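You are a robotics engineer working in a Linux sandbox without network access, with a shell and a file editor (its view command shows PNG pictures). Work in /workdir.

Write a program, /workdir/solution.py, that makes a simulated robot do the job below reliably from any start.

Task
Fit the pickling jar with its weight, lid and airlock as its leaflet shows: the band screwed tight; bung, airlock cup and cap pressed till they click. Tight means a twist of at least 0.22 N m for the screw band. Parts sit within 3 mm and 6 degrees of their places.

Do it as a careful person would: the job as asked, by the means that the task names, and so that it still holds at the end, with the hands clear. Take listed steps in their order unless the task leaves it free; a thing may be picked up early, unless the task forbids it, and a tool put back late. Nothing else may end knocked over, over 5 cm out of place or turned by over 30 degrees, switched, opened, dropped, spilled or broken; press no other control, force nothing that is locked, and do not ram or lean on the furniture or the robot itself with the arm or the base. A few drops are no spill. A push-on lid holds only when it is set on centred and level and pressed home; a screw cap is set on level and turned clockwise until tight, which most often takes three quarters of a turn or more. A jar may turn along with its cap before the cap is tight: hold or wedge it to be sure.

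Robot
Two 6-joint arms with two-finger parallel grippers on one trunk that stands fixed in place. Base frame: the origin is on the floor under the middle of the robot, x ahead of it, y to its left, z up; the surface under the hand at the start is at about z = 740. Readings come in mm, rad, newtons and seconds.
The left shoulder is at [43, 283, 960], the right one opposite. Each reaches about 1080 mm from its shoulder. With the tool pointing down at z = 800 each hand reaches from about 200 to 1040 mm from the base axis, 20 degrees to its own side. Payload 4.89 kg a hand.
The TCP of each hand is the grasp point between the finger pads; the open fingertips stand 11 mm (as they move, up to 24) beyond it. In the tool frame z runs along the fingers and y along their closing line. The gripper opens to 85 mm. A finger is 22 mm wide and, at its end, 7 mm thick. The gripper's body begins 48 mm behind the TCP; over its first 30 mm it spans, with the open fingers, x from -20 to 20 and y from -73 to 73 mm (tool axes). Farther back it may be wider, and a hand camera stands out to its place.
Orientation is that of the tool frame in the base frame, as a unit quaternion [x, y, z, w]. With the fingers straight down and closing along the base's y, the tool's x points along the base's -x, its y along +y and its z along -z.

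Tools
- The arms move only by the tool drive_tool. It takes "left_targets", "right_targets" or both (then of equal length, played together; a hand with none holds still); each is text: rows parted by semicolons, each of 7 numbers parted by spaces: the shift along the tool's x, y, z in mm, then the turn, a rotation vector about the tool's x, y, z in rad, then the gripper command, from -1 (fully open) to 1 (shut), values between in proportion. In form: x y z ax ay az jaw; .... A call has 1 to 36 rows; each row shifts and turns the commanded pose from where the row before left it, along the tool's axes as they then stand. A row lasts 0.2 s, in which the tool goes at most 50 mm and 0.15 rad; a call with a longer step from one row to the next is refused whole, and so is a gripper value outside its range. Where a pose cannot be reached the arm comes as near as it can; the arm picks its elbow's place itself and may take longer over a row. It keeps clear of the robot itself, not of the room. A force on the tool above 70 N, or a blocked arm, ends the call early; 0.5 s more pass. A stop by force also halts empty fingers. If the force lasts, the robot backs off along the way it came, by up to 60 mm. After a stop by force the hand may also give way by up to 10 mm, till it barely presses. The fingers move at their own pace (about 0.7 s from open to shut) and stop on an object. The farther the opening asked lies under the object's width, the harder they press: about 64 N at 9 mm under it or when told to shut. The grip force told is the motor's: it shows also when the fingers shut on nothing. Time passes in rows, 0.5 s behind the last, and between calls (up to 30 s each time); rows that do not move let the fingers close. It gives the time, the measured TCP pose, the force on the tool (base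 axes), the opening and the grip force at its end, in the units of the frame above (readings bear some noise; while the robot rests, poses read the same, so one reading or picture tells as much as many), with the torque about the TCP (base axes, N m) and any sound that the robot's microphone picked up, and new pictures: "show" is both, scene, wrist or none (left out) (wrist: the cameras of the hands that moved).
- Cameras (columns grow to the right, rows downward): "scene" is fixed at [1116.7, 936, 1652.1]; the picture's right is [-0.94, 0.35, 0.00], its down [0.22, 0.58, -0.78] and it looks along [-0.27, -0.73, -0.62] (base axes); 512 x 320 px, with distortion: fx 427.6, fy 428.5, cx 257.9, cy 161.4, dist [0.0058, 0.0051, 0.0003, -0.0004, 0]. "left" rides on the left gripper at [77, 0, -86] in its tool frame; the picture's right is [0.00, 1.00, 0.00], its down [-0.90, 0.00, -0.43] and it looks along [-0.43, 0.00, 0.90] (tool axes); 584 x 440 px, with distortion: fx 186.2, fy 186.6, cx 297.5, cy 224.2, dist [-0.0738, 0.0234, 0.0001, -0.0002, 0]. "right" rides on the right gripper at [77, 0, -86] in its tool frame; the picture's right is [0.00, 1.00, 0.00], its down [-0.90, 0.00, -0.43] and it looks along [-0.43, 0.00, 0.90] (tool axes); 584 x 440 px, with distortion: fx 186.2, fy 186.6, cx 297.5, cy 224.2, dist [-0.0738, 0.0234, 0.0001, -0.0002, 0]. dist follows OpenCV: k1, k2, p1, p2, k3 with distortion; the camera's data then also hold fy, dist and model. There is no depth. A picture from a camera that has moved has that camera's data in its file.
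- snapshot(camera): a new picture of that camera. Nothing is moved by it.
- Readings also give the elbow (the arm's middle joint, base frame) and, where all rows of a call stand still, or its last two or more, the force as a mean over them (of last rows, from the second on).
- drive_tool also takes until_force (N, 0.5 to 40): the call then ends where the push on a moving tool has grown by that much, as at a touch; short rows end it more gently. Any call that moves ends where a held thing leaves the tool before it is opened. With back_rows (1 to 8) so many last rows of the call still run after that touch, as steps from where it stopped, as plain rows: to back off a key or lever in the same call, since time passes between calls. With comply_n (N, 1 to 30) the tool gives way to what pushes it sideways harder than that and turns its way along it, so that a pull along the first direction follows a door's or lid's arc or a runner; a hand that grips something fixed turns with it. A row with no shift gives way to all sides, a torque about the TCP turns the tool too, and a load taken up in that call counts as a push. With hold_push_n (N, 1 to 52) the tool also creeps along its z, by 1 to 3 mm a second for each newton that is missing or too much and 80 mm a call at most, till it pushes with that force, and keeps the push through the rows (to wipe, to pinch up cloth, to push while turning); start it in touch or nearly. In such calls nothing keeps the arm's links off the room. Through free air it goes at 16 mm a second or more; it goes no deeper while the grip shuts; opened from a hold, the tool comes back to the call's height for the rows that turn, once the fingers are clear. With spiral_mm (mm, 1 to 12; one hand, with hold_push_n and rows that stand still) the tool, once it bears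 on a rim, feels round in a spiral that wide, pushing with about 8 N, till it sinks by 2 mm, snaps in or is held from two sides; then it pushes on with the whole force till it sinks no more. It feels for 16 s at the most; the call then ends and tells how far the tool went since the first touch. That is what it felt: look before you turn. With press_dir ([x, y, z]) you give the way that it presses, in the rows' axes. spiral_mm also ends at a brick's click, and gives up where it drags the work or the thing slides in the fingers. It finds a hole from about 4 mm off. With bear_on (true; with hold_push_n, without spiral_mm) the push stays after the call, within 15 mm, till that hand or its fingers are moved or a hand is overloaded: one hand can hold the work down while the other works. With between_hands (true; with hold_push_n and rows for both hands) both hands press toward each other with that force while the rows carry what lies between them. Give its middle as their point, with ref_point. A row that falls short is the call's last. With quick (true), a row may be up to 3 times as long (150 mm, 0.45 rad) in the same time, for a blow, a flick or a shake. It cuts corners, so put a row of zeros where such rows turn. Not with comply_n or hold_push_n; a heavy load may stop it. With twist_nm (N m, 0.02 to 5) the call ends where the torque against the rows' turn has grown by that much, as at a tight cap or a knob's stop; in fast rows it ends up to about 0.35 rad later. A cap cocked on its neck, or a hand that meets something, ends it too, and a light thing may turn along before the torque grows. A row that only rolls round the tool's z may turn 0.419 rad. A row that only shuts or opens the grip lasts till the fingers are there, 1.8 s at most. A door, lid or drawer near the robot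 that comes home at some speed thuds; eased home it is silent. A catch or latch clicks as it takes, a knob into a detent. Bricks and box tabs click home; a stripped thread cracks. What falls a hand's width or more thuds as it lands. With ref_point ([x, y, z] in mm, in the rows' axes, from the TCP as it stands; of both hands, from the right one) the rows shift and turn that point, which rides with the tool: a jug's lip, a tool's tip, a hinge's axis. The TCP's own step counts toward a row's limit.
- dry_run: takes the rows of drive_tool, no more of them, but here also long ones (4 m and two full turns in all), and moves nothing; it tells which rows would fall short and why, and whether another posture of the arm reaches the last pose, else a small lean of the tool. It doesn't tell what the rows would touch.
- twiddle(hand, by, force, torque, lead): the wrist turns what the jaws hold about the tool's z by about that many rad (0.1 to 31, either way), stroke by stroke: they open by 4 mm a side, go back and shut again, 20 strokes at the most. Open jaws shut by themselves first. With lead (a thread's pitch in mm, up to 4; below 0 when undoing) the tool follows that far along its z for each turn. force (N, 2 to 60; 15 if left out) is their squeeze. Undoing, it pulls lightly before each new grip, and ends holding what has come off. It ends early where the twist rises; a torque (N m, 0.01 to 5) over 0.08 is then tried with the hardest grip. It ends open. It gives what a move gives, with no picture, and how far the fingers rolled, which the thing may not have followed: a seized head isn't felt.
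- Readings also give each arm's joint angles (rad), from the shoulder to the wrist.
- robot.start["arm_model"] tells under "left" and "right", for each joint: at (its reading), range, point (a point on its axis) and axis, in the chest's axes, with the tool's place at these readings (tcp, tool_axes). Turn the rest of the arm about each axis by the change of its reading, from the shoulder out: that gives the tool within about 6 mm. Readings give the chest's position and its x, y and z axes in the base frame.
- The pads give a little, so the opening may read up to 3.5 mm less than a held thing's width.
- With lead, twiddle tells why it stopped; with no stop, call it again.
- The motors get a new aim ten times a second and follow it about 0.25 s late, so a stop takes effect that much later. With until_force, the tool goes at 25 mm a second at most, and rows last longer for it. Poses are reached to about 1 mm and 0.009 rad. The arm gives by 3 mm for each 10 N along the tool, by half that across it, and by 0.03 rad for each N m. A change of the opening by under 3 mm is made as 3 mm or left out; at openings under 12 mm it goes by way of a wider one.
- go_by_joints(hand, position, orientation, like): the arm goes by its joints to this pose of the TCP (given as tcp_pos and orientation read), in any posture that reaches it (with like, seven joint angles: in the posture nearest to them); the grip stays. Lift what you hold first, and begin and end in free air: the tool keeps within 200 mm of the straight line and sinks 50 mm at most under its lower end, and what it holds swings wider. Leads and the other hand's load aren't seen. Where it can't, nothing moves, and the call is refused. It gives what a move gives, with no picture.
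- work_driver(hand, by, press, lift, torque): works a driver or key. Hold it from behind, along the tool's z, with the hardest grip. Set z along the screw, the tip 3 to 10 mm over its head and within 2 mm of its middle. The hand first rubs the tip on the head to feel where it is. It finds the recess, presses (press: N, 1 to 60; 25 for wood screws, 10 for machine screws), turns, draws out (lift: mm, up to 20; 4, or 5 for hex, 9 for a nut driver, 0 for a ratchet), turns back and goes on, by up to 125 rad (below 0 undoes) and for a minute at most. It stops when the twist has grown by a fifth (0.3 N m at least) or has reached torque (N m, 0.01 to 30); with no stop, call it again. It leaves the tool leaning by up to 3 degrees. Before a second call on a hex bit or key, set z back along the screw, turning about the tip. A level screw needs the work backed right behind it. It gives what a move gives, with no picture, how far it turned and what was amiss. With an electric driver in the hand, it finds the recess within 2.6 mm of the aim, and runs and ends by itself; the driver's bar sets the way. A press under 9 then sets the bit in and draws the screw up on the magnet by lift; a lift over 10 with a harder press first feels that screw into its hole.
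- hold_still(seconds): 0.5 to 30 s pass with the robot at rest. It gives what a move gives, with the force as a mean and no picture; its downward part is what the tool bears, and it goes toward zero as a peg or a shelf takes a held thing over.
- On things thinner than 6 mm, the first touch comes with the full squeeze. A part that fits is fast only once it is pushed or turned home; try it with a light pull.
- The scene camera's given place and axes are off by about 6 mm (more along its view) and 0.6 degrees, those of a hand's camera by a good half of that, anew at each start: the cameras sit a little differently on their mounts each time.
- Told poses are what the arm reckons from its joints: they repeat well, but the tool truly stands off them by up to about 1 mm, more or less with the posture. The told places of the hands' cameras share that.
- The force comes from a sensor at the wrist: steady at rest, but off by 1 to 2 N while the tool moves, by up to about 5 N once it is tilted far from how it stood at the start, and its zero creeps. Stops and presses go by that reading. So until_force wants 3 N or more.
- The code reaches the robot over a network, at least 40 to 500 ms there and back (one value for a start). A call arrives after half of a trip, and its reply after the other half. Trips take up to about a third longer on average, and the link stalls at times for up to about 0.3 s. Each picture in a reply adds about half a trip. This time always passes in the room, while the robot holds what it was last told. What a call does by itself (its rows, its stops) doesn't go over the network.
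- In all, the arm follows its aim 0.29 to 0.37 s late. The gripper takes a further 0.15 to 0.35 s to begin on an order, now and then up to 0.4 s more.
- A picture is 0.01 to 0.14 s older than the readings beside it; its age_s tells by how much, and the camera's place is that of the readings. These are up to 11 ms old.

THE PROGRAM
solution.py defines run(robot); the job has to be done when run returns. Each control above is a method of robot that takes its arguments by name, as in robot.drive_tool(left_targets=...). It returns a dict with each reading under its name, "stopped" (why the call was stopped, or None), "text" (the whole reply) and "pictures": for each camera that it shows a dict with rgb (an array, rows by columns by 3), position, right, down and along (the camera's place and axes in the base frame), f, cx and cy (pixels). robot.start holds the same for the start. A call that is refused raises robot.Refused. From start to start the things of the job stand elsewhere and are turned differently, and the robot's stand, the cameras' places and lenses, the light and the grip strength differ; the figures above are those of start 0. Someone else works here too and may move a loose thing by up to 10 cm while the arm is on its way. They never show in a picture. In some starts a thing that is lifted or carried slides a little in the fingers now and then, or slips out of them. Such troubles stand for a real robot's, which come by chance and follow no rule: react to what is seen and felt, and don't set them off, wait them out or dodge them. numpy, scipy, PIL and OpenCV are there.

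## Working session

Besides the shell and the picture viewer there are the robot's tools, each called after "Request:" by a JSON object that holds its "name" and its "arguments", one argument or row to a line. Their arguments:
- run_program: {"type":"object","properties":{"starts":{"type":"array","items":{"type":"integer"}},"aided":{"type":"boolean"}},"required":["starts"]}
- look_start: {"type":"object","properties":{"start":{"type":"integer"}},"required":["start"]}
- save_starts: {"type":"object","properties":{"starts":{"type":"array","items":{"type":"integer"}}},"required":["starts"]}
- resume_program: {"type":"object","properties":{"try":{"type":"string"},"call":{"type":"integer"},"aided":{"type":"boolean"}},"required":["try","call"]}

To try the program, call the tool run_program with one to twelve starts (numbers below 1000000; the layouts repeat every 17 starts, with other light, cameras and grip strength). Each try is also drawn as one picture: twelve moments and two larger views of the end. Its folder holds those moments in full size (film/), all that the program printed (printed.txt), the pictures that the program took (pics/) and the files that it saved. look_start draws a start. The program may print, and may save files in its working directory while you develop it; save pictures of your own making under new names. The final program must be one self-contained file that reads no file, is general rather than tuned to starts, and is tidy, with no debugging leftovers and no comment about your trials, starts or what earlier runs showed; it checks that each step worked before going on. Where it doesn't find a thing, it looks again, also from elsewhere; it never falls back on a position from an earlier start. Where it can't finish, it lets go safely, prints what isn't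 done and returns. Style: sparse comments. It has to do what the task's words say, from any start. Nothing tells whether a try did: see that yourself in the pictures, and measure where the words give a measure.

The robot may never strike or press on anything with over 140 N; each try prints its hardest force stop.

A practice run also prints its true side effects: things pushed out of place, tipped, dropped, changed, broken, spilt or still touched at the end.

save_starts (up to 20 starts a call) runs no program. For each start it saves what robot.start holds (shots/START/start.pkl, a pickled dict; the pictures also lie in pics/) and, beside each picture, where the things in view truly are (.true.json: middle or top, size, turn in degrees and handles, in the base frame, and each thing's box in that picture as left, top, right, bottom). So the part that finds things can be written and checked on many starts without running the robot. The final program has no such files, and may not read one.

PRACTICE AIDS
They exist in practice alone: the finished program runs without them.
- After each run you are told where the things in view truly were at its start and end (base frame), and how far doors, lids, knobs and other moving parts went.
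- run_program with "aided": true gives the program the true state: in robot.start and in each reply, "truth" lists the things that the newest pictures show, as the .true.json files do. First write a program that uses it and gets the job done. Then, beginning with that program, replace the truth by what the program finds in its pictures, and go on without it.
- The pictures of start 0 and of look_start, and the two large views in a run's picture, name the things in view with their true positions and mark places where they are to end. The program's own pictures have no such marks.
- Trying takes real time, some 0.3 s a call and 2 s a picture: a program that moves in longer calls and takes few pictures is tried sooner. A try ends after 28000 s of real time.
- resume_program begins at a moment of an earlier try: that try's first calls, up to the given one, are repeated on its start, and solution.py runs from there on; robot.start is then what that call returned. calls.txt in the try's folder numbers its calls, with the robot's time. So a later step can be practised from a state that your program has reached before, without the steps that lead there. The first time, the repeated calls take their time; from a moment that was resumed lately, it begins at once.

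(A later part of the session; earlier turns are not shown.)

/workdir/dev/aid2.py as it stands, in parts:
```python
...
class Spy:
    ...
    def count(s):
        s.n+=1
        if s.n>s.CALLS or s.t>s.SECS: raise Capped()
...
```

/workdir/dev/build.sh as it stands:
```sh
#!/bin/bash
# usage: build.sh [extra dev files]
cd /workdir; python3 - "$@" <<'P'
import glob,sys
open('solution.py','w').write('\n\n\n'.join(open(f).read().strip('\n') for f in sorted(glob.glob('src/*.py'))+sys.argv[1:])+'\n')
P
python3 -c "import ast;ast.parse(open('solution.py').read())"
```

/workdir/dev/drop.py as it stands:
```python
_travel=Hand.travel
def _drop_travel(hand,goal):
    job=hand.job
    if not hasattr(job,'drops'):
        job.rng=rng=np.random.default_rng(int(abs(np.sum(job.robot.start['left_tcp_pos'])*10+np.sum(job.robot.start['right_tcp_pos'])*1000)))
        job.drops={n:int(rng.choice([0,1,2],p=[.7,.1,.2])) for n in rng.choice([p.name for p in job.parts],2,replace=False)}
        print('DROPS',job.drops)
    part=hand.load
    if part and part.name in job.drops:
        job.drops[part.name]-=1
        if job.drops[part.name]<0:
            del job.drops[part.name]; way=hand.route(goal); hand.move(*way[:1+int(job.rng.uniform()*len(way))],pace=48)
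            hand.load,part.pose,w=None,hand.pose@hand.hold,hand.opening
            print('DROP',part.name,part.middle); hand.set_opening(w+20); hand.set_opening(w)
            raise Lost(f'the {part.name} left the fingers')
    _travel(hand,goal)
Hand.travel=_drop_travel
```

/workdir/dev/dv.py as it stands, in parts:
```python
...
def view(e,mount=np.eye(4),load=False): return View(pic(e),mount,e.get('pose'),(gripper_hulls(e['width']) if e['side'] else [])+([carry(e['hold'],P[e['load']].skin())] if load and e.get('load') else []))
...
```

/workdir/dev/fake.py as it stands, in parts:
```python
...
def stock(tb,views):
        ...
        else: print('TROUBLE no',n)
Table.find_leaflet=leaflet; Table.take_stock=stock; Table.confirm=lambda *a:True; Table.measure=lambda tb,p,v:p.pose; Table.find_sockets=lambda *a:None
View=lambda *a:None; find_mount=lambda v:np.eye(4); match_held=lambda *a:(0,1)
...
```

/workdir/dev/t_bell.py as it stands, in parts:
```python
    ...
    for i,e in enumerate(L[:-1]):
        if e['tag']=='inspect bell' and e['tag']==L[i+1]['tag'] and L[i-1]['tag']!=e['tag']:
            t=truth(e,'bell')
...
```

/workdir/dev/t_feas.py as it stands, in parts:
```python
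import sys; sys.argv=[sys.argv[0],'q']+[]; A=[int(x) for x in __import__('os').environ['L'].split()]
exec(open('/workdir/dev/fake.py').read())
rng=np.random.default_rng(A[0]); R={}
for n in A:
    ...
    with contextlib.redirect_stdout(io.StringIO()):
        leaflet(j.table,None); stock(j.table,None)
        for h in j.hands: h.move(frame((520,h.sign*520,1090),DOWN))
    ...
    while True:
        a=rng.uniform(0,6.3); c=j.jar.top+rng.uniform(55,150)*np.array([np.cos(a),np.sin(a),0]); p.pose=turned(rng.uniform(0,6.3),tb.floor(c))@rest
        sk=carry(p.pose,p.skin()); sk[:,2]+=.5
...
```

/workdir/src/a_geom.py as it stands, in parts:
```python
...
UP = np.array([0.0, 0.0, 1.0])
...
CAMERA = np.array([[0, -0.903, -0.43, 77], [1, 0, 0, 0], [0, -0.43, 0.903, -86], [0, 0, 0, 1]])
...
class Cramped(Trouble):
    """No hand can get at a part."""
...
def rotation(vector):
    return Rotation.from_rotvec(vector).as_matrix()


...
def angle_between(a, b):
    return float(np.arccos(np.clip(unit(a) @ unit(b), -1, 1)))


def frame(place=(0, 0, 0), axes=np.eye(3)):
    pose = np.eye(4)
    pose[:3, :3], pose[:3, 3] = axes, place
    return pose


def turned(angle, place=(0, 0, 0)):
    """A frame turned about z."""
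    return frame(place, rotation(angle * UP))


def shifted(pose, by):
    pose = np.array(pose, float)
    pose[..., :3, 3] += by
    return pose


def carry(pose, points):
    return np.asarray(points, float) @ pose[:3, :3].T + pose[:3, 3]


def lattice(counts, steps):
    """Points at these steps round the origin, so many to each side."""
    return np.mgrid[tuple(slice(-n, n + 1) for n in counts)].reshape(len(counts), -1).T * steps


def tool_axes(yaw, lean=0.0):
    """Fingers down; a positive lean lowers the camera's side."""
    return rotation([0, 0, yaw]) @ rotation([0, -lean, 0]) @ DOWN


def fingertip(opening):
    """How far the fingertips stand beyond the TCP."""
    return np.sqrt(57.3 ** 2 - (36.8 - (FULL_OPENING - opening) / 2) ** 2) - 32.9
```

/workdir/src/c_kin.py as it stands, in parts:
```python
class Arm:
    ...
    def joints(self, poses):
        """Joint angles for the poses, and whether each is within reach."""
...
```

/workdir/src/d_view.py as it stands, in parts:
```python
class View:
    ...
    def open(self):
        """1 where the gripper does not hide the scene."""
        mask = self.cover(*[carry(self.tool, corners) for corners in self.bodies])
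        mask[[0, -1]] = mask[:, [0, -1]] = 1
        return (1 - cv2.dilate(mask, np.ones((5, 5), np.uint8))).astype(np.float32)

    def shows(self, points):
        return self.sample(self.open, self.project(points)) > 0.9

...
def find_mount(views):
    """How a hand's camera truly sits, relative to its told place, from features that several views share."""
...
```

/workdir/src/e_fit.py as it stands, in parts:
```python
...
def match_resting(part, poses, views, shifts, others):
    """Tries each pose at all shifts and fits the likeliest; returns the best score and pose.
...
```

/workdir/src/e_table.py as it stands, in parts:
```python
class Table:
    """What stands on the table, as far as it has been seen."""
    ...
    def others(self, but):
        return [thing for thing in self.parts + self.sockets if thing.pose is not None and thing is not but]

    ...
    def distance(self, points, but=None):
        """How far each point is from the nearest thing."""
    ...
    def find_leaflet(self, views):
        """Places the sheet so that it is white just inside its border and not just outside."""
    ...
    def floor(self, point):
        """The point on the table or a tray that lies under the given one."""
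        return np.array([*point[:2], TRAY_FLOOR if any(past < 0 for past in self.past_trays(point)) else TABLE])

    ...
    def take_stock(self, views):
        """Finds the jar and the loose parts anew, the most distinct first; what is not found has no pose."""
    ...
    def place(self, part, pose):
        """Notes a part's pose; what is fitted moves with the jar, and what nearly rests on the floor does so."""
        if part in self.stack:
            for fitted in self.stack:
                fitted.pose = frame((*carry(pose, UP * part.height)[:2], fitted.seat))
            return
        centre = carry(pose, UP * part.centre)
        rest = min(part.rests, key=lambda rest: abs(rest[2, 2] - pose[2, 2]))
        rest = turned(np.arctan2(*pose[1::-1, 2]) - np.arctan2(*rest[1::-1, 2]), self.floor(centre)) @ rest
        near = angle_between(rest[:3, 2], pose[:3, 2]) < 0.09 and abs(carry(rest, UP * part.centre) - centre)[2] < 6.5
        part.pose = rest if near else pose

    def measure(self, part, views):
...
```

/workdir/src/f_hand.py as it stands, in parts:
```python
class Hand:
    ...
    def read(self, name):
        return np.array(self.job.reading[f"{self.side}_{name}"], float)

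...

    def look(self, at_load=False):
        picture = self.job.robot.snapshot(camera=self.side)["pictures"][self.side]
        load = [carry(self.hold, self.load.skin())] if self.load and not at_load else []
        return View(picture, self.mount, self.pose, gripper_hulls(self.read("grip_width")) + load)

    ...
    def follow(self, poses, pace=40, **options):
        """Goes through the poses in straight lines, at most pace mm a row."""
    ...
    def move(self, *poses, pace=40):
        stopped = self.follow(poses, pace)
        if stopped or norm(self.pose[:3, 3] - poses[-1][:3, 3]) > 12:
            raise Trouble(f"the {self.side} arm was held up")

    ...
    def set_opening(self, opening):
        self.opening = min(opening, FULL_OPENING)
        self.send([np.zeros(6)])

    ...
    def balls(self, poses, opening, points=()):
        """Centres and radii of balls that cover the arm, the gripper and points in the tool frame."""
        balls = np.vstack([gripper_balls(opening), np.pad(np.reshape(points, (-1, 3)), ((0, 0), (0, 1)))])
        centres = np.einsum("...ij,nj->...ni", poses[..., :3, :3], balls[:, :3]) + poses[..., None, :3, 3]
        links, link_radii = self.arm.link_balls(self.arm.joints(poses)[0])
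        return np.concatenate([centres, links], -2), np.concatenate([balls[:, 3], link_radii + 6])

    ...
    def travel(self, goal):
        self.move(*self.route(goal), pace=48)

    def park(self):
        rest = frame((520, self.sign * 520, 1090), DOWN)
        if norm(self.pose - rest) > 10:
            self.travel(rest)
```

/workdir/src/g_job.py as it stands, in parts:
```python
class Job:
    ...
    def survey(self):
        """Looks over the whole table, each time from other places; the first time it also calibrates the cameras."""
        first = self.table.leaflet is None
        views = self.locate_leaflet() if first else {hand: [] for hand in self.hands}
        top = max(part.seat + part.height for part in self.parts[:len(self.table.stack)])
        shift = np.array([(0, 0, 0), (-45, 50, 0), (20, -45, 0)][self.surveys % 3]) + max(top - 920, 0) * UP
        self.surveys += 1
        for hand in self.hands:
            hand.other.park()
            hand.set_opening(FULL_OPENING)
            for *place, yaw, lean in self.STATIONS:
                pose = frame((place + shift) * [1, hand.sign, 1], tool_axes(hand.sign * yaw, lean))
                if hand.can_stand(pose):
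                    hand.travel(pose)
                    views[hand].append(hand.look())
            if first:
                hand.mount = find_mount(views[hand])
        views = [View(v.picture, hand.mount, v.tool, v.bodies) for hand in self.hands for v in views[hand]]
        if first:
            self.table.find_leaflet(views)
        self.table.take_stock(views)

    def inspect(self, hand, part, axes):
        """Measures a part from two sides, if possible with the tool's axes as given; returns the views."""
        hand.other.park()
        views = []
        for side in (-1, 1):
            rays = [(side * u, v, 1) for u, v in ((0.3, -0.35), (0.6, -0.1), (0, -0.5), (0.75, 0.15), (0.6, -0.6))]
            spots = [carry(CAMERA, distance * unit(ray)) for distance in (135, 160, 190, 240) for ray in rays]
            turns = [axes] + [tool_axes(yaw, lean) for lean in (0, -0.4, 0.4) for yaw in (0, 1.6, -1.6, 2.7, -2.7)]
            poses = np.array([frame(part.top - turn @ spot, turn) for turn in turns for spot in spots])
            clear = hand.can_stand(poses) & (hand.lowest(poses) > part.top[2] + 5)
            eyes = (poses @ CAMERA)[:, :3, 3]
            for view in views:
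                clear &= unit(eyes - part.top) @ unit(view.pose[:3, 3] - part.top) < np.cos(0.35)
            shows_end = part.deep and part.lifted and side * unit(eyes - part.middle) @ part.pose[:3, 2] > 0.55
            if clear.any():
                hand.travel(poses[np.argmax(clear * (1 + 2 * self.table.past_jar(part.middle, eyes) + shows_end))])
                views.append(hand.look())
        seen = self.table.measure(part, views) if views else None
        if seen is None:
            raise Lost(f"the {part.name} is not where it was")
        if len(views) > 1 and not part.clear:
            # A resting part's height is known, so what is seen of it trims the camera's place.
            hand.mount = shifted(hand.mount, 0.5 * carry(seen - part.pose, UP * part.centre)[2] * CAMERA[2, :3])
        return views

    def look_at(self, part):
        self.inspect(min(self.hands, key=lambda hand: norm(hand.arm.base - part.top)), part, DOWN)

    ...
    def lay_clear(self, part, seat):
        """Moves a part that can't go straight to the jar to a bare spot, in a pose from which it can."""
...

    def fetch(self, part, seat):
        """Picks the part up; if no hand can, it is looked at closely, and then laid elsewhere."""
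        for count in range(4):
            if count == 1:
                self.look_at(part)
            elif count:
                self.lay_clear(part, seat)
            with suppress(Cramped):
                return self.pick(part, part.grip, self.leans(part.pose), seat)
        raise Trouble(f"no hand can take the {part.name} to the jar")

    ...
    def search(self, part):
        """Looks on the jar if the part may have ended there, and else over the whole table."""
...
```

```bash
cd /workdir; python3 - <<'P'
def sub(f,a,b):
    s=open(f).read(); assert s.count(a)==1,(f,a,s.count(a)); open(f,'w').write(s.replace(a,b))
sub('src/e_table.py','''        near = angle_between(rest[:3, 2], pose[:3, 2]) < 0.09 and abs(carry(rest, UP * part.centre) - centre)[2] < 6.5
        part.pose = rest if near else pose
''','''        low = (centre - carry(rest, UP * part.centre))[2] < (6.5 if part.lifted else 14)
        part.pose = rest if low and angle_between(rest[:3, 2], pose[:3, 2]) < 0.09 else pose

    def height_error(self, views):
        """How much higher these views show the resting parts than they are."""
        errors, shifts = [], lattice((3, 3, 4), (2, 2, 3.5))
        for part in self.parts:
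            if part.pose is not None and not part.clear:
                skin = carry(part.pose, part.skin())
                near = [view for view in views if norm(view.pose[:3, 3] - part.top) < 380 and view.shows(skin).all()]
                if len(near) > 2:
                    score, pose = match_resting(part, [part.pose], near, shifts, self.others(part))
                    if score > part.least:
                        errors.append(carry(pose - part.pose, UP * part.centre)[2])
        return np.median(errors or [0])
''')
sub('src/g_job.py','''                hand.mount = find_mount(views[hand])
        views = [View(v.picture, hand.mount, v.tool, v.bodies) for hand in self.hands for v in views[hand]]
        if first:
            self.table.find_leaflet(views)
        self.table.take_stock(views)
''','''                hand.mount = find_mount(views[hand])
                views[hand] = [View(view.picture, hand.mount, view.tool, view.bodies) for view in views[hand]]
        self.table.take_stock(sum(views.values(), []), first)
        if first:
            for hand in self.hands:
                hand.trim_camera(self.table.height_error(views[hand]))
''')
sub('src/g_job.py','''        self.table.take_stock(sum(views.values(), []), first)
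        if first:
''','''        if first:
            self.table.find_leaflet(sum(views.values(), []))
        self.table.take_stock(sum(views.values(), []))
        if first:
''')
sub('src/g_job.py','''            # A resting part's height is known, so what is seen of it trims the camera's place.
            hand.mount = shifted(hand.mount, 0.5 * carry(seen - part.pose, UP * part.centre)[2] * CAMERA[2, :3])
''','''            hand.trim_camera(0.5 * carry(seen - part.pose, UP * part.centre)[2])
''')
sub('src/f_hand.py','''    def look(self, at_load=False):''','''    def trim_camera(self, error):
        """Corrects the camera's place along the fingers, after it has shown a resting part that much too high."""
        self.mount = shifted(self.mount, error * CAMERA[2, :3])

    def look(self, at_load=False):''')
sub('dev/fake.py','Table.find_leaflet=leaflet;','Table.height_error=lambda *a:0; Table.find_leaflet=leaflet;')
sub('dev/t_feas.py','stock(j.table,None)','stock(j.table,[])')
P
export OMP_NUM_THREADS=1 OPENBLAS_NUM_THREADS=1
(time L="1 3 5 7 11" timeout 550 python3 dev/t_feas.py) > /tmp/a1.txt 2>&1 &
(time L="2 6 10 13 15" timeout 550 python3 dev/t_feas.py) > /tmp/a2.txt 2>&1; wait; cat /tmp/a1.txt /tmp/a2.txt
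```

```text
1 weight t90 gap 22 leaf 10 az 194 no hand can get at the weight 1s
1 follower t180 gap 1 leaf 38 az 164 no hand can get at the follower 1s
5 bell t180 gap 1 leaf 53 az 219 no hand can get at the bell 1s
11 cap t0 gap 19 leaf 6 az 186 no hand can get at the cap 1s
{0: '23/26', 20: '14/15', 40: '14/14', 60: '15/15'}

real	1m1.050s
user	1m0.717s
sys	0m0.147s
6 cap t0 gap 17 leaf 9 az 222 no hand can get at the cap 1s
10 weight t90 gap 7 leaf 64 az 233 no hand can get at the weight 1s
13 bell t90 gap 16 leaf 51 az 133 no hand can get at the bell 1s
15 bung t66 gap 26 leaf 8 az 169 no hand can get at the bung 1s
15 bell t180 gap 0 leaf 50 az 233 no hand can get at the bell 1s
{0: '21/25', 20: '16/17', 40: '14/14', 60: '14/14'}

real	1m14.211s
user	1m13.261s
sys	0m0.114s
```

```bash
cd /workdir; python3 - <<'P'
def sub(f,a,b):
    s=open(f).read(); assert s.count(a)==1,(f,a,s.count(a)); open(f,'w').write(s.replace(a,b))
sub('src/g_job.py','''    def fetch(self, part, seat):
        """Picks the part up; if no hand can, it is looked at closely, and then laid elsewhere."""
        for count in range(4):
            if count == 1:
                self.look_at(part)
            elif count:
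                self.lay_clear(part, seat)
            with suppress(Cramped):
''','''    def push_clear(self, part):
        """Slides a part that no grip fits toward the open, with the fingers shut."""
        skin, spot = carry(part.pose, part.skin()), self.table.floor(part.middle) + 10 * UP
        turns = [tool_axes(yaw, lean) @ rotation([roll, 0, 0]) for yaw, lean, roll in lattice((7, 2, 2), (0.42, 0.3, 0.3))]
        tips, plans = np.array([frame(axes=turn) @ frame(-fingertip(0) * UP) for turn in turns]), []
        for way in (turned(k * np.pi / 8)[:3, 0] for k in range(16)):
            start = spot + way * (((skin - spot) @ way).min() - 15)
            path = np.array([shifted(tips, start + s) for s in (60 * UP, 25 * UP, 0, 35 * way, 70 * way)])
            if self.table.distance(np.linspace(skin + 5 * way, skin + 55 * way, 8) + UP, part).min() > 0:
                freed = min(self.table.distance(spot + 55 * way + 70 * UP, part), 90)
                for hand in self.hands:
                    centres, radii = hand.balls(path, 0)
                    room = (np.minimum(self.table.distance(centres, part), centres[..., 2] - spot[2] + 12) - radii).min((0, 2))
                    merit = np.where(hand.arm.joints(path)[1].all(0) & (room > 1), 4 * np.minimum(room, 8) + freed - 30 * tips[:, 2, 2], 0)
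                    plans.append((merit.max(), hand, path[:, merit.argmax()]))
        merit, hand, path = max(plans, key=lambda plan: plan[0], default=(0, None, None))
        if not merit:
            raise Cramped(f"no hand can get at the {part.name}")
        hand.other.park()
        hand.set_opening(0)
        hand.travel(path[0])
        hand.follow(path[1:], 3, until_force=5)
        part.pose, part.lifted = shifted(part.pose, 55 / 70 * (hand.pose - path[2])[:3, 3] * [1, 1, 0]), True
        hand.move(shifted(hand.pose, 60 * UP), pace=12)
        self.look_at(part)

    def fetch(self, part, seat):
        """Picks the part up; if no hand can, it is looked at closely, and then laid or pushed elsewhere."""
        for count in range(5):
            if count == 1:
                self.look_at(part)
            elif count:
                try:
                    self.lay_clear(part, seat)
                except Cramped:
                    self.push_clear(part)
            with suppress(Cramped):
''')
P
sed -i 's/^    R.setdefault(min(int(gap\/20),3),\[\]).append(res==.ok.)$/&\n    if PUSH: print("   pushed",p.name,PUSH); PUSH.clear()/; s/^rng=np.random.default_rng(A\[0\]); R={}/&; PUSH=[]; _p=Job.push_clear\ndef pc(s,p):\n    a=p.middle; _p(s,p); PUSH.append((p.middle-a).round())\nJob.push_clear=pc/' dev/t_feas.py
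sed -i 's/a=rng.uniform(0,6.3); c=j.jar.top/a=rng.uniform(*eval(os.environ.get("AZ","0,6.3"))); c=j.jar.top/' dev/t_feas.py
export OMP_NUM_THREADS=1 OPENBLAS_NUM_THREADS=1
(time AZ=2.2,4.1 N=8 L="1 3 5 7 11" timeout 550 python3 dev/t_feas.py) > /tmp/a1.txt 2>&1 &
(time AZ=2.2,4.1 N=8 L="2 6 10 13 15" timeout 550 python3 dev/t_feas.py) > /tmp/a2.txt 2>&1; wait; cat /tmp/a1.txt /tmp/a2.txt
```

```text
   pushed band [array([ -0., -55.,   0.])]
1 cap t180 gap 10 leaf 17 az 170 no hand can get at the cap 1s
   pushed follower [array([-39., -39.,   0.])]
   pushed follower [array([-0., 55.,  0.]), array([-0., 55.,  0.]), array([ 0., 55.,  0.])]
5 follower t114 gap 38 leaf 6 az 202 no hand can take the follower to the jar 5s
5 cup t90 gap 8 leaf 27 az 140 no hand can get at the cup 2s
   pushed cap [array([ -0., -55.,   0.])]
{0: '15/17', 20: '13/14', 40: '7/7', 60: '2/2'}

real	0m50.684s
user	0m50.196s
sys	0m0.182s
   pushed bung [array([ -0., -55.,   0.]), array([ 21., -51.,   0.])]
2 bell t90 gap 15 leaf 18 az 147 no hand can get at the bell 1s
   pushed bell [array([ 21., -51.,   0.]), array([51., 21.,  0.]), array([55.,  0.,  0.])]
2 bell t90 gap 2 leaf 24 az 133 no hand can get at the bell 1s
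   pushed cap [array([21., 51.,  0.])]
6 bung t91 gap 4 leaf 26 az 151 no hand can get at the bung 2s
   pushed weight [array([-39., -39.,   0.]), array([-0., 55.,  0.])]
   pushed cap [array([ 0., 55.,  0.])]
10 bung t180 gap 3 leaf 57 az 159 no hand can get at the bung 2s
   pushed weight [array([-39., -39.,   0.])]
15 cap t180 gap 29 leaf 11 az 221 no hand can get at the cap 1s
15 weight t90 gap 2 leaf 17 az 192 no hand can get at the weight 1s
   pushed weight [array([39., 39.,  0.])]
15 cap t180 gap 4 leaf 12 az 175 no hand can get at the cap 1s
{0: '17/23', 20: '8/9', 40: '5/5', 60: '3/3'}

real	0m52.483s
user	0m51.818s
sys	0m0.273s
```

```bash
cd /workdir; python3 - <<'P'
s=open('src/g_job.py').read()
a=s.index('    def push_clear'); b=s.index('    def fetch'); open('dev/push_clear.txt','w').write(s[a:b]); s=s[:a]+s[b:]
s=s.replace('and then laid or pushed elsewhere','and then laid elsewhere').replace('for count in range(5):\n            if count == 1','for count in range(4):\n            if count == 1').replace('''                try:
                    self.lay_clear(part, seat)
                except Cramped:
                    self.push_clear(part)
''','''                self.lay_clear(part, seat)
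''')
open('src/g_job.py','w').write(s)
import re,glob,numpy as np
for f in sorted(glob.glob('runs/019*/log.txt')+glob.glob('runs/02[01]*/log.txt')):
    L=open(f).read().splitlines()
    if not any('FITTED cap' in l for l in L): continue
    i=[k for k,l in enumerate(L) if l.startswith('FITTED bell')][0]
    def last(tag,upto=i):
        l=[l for l in L[:upto] if l.startswith('P') and tag in l and '([' in l][-1]; return np.array(eval(l[l.index('(['):l.index(']')+1][1:]))
    cup=last('inspect cup'); m=[l for l in L[:i] if 'insp 2 bell' in l or 'insp 1 bell' in l][-1]; est=np.array(re.search(r'\[(.*?)\]',m)[1].split(),float)
    mc=[l for l in L[:i] if re.search('insp . cup',l)][-1]; ec=np.array(re.search(r'\[(.*?)\]',mc)[1].split(),float)
    print(f[5:17],'over',(last('over bell')-cup)[:2],'placed',(last('inspect bell')-cup)[:2],'seen',(est-ec)[:2].round(1),'cup est err',(ec-cup)[:2].round(1),'tries',sum('over bell' in l for l in L))
P
for k in "523 sits badly" "510 met something" "524 is not fast" "515 has shifted"; do set -- $k; echo "== $k"; grep -B7 "Trying again.*$2" runs/021_start$1/log.txt | cut -c1-150; done
```

```text
019_start408 over [0. 0.] placed [0. 0.] seen [ 0.2 -0.9] cup est err [-1.2  0. ] tries 1
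019_start409 over [0. 0.] placed [0. 0.] seen [0.1 0.2] cup est err [-0.7 -0.6] tries 1
019_start410 over [1. 1.] placed [1. 1.] seen [-0.2  0.5] cup est err [0.8 1.4] tries 1
019_start411 over [ 0. -1.] placed [ 1. -1.] seen [ 0.7 -0.3] cup est err [ 0.3 -0.4] tries 1
019_start412 over [0. 2.] placed [1. 2.] seen [0.8 1. ] cup est err [0.6 1.3] tries 1
019_start413 over [1. 0.] placed [1. 0.] seen [ 0.3 -0.2] cup est err [1.6 0.4] tries 1
019_start416 over [0. 0.] placed [-1.  1.] seen [-0.7  0.7] cup est err [0.3 0.6] tries 1
019_start417 over [0. 0.] placed [-1.  1.] seen [-0.4  1.2] cup est err [-0.1  0.3] tries 1
019_start418 over [-1.  1.] placed [0. 0.] seen [ 0.6 -0.3] cup est err [-0.9  1.4] tries 1
019_start421 over [0. 0.] placed [0. 0.] seen [0.3 0.5] cup est err [-0.4  0.4] tries 1
019_start424 over [0. 1.] placed [1. 0.] seen [ 0.2 -0.1] cup est err [0.  1.3] tries 1
020_start425 over [0. 0.] placed [0. 0.] seen [0.6 0.2] cup est err [-0.7  0.6] tries 1
020_start426 over [-1.  0.] placed [1. 0.] seen [0.4 0.9] cup est err [-0.3 -0.1] tries 1
020_start427 over [ 0. -1.] placed [ 0. -1.] seen [-0.1 -1.2] cup est err [-0.3  0.7] tries 1
020_start428 over [1. 0.] placed [0. 0.] seen [-0.4  0.8] cup est err [1.5 0.5] tries 1
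020_start429 over [0. 0.] placed [1. 2.] seen [1.7 1.1] cup est err [0.1 1.6] tries 1
020_start432 over [ 1. -1.] placed [1. 0.] seen [0.4 0.5] cup est err [0.2 0. ] tries 1
020_start436 over [-1.  0.] placed [-2. -1.] seen [-1.2 -0.1] cup est err [-1.5 -0.5] tries 20
020_start437 over [0. 1.] placed [0. 0.] seen [0.  0.3] cup est err [0.5 1.2] tries 1
021_start515 over [-1.  0.] placed [0. 0.] seen [ 0.7 -0.5] cup est err [-0.5  0.1] tries 1
021_start516 over [-3.  2.] placed [-2.  1.] seen [0.8 0.1] cup est err [-2.7  0.5] tries 1
021_start518 over [-1.  0.] placed [-2.  1.] seen [-1.6  0.4] cup est err [-0.3 -0.4] tries 1
021_start519 over [ 0. -1.] placed [ 0. -2.] seen [-0.6 -2.1] cup est err [-0.1 -0.5] tries 1
021_start520 over [-1. -1.] placed [ 1. -1.] seen [ 0.2 -0.6] cup est err [ 0.6 -0.8] tries 56
021_start523 over [0. 0.] placed [-1. -2.] seen [ 0.3 -1.3] cup est err [-0.7 -0.6] tries 1
021_start524 over [1. 0.] placed [ 0. -1.] seen [ 0.3 -0.9] cup est err [ 0.2 -0.2] tries 1
021_start525 over [-1.  0.] placed [-1.  2.] seen [-0.3  1.3] cup est err [0.3 0.5] tries 1
021_start526 over [ 2. -3.] placed [0. 0.] seen [-0.4  0.6] cup est err [0.9 0. ] tries 1
== 523 sits badly
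   M confirm cup 0.65 [802.1 240.7 763. ] tilt 90 ERR [ 0.1 -0.3  0. ] -1
  c519 963.2 l grasp<pick<fetch [787.5 225.8 775.9] F [ 0.1  1.4 -0.5] T-0.04 w45.2/0 q0.93  
  c520 964.3 l move<settle<grasp [787.7 226.9 776.9] F [ 0.9  1.3 -0.9] T-0.01 w45.2/0 q0.92  
  c521 965.4 l move<settle<grasp [787.5 225.8 775.8] F [ 0.4  1.4 -0.8] T-0.02 w45.2/0 q0.93  
  c522 967.6 l set_opening<close_on<grasp [787.5 225.8 775.9] F [ 0.2  1.4 -0.9] T-0.03 w32.8/44 q0.93  
P143 c523 967.6 l held cup ([802.0, 241.0, 763.0], 91, [738.0, 787.0]) 
   M confirm cup 0.36 [799.8 238.2 763. ] tilt 90 ERR [-2.2 -2.8 -0. ] -1
Trying again: the cup sits badly in the fingers.
== 510 met something
   M find_sockets wide socket 0.41 [772.8 221.  750. ] tilt 0
   M find_sockets tall socket 0.66 [773.6 217.6 753.4] tilt 0
  c359 617.0 l move<travel<_drop_travel [742.8 191.4 821. ] F [ 1.   2.4 -1.6] T0.06 w45.5/0 q1.71  
  c360 618.4 l grasp<pick<fetch [743.2 192.4 805.2] F [-0.1  2.  -1.5] T0.00 w45.5/0 q1.71  
P99 c361 618.4 l approach cup ([745.0, 214.0, 763.0], 90, [743.0, 783.0]) 
   M confirm cup 0.77 [744.4 215.  763. ] tilt 90 ERR [-0.6  1.   0. ] -0
  c362 621.7 l grasp<pick<fetch [743.4 192.6 780.9] F [ 0.2  1.4 -0.7] T0.06 w45.5/0 q1.71 stopped in row 12 (left hand): the force 
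Trying again: the fingers met something at the cup.
== 524 is not fast
  c363 700.6 l shift<press_top [837.1 -21.9 951.2] F [-0.1 -0.1 -0.9] T-0.01 w0.0/48 q-1.87  
  c364 702.1 l move<travel<_drop_travel [784.3 -80.8 935.8] F [0.9 0.7 0.4] T-0.01 w0.0/47 q-1.78  
P98 c365 702.1 l inspect bung ([840.0, -19.0, 892.0], 9, [879.0, 905.0]) 
  c366 704.6 l move<travel<_drop_travel [752.8   8.9 938.3] F [ 0.8 -0.4  0.2] T0.03 w0.0/47 q-1.86  
P99 c367 704.6 l inspect bung ([840.0, -19.0, 892.0], 9, [879.0, 905.0]) 
   M measure bung 0.93 [839.9 -19.2 891.6] tilt 7 ERR [-0.1 -0.2 -0.4] -2
   insp 2 bung [839.9 -19.2 891.6] tilt 7 ERR [-0.1 -0.2 -0.4] -2 mz -3.3
Trying again: the bung is not fast.
== 515 has shifted
P125 c447 705.0 l inspect cup ([621.0, -10.0, 916.0], 0, [883.0, 949.0]) 
   M measure cup 0.73 [621.3  -9.9 916.2] tilt 0 ERR [0.3 0.1 0.2] 0
   insp 2 cup [621.3  -9.9 916.2] tilt 0 ERR [0.3 0.1 0.2] 0 mz -1.4
  c448 707.0 l move<travel<_drop_travel [621.2 -10.  998.6] F [ 0.2 -0.3 -0.1] T0.00 w40.3/34 q-0.42  
  c449 708.1 l move<set_on [622.4 -10.6 987.3] F [-0.1 -0.2  0.5] T0.01 w40.3/33 q-0.41  
P126 c450 708.1 l over cap ([622.0, -11.0, 1015.0], 2, [1007.0, 1022.0]) 
   held 7.00 0.29 [622.2 -10.4 959.8] tilt 0 ERR [  0.2   0.6 -55.2] -2
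Trying again: the cap has shifted in the fingers.
```

```bash
cd /workdir; sed -i "s/for n in rng.choice(\[p.name for p in job.parts\],2,replace=False)}/for n in [rng.choice(['bell','bell','follower']),rng.choice([p.name for p in job.parts])]}/" dev/drop.py; grep -n drops= dev/drop.py; export OMP_NUM_THREADS=1 OPENBLAS_NUM_THREADS=1; awk 'length>120' src/*.py; dev/build.sh dev/drop.py dev/aid2.py; python3 dev/fake.py q 0 15 2>&1 | tail -3; POSE="{'bell':90}" python3 dev/fake.py q 3 2>&1 | tail -3; python3 dev/t_measure.py 022_start537 022_start540
```

```text
6:        job.drops={n:int(rng.choice([0,1,2],p=[.7,.1,.2])) for n in [rng.choice(['bell','bell','follower']),rng.choice([p.name for p in job.parts])]}
0 rows 2186 calls 287 cpu 5 leaflet 99 20 picks 8 jar240 bung240 ['no airlock tray']
15 rows 1758 calls 298 cpu 12 leaflet 99 20 picks 9 cup240 []
3 rows 1727 calls 279 cpu 6 leaflet 99 20 picks 8 bung240 bung240 []
537 8 
540 8 P31 cap(14) e5 dt-14 0.90
```

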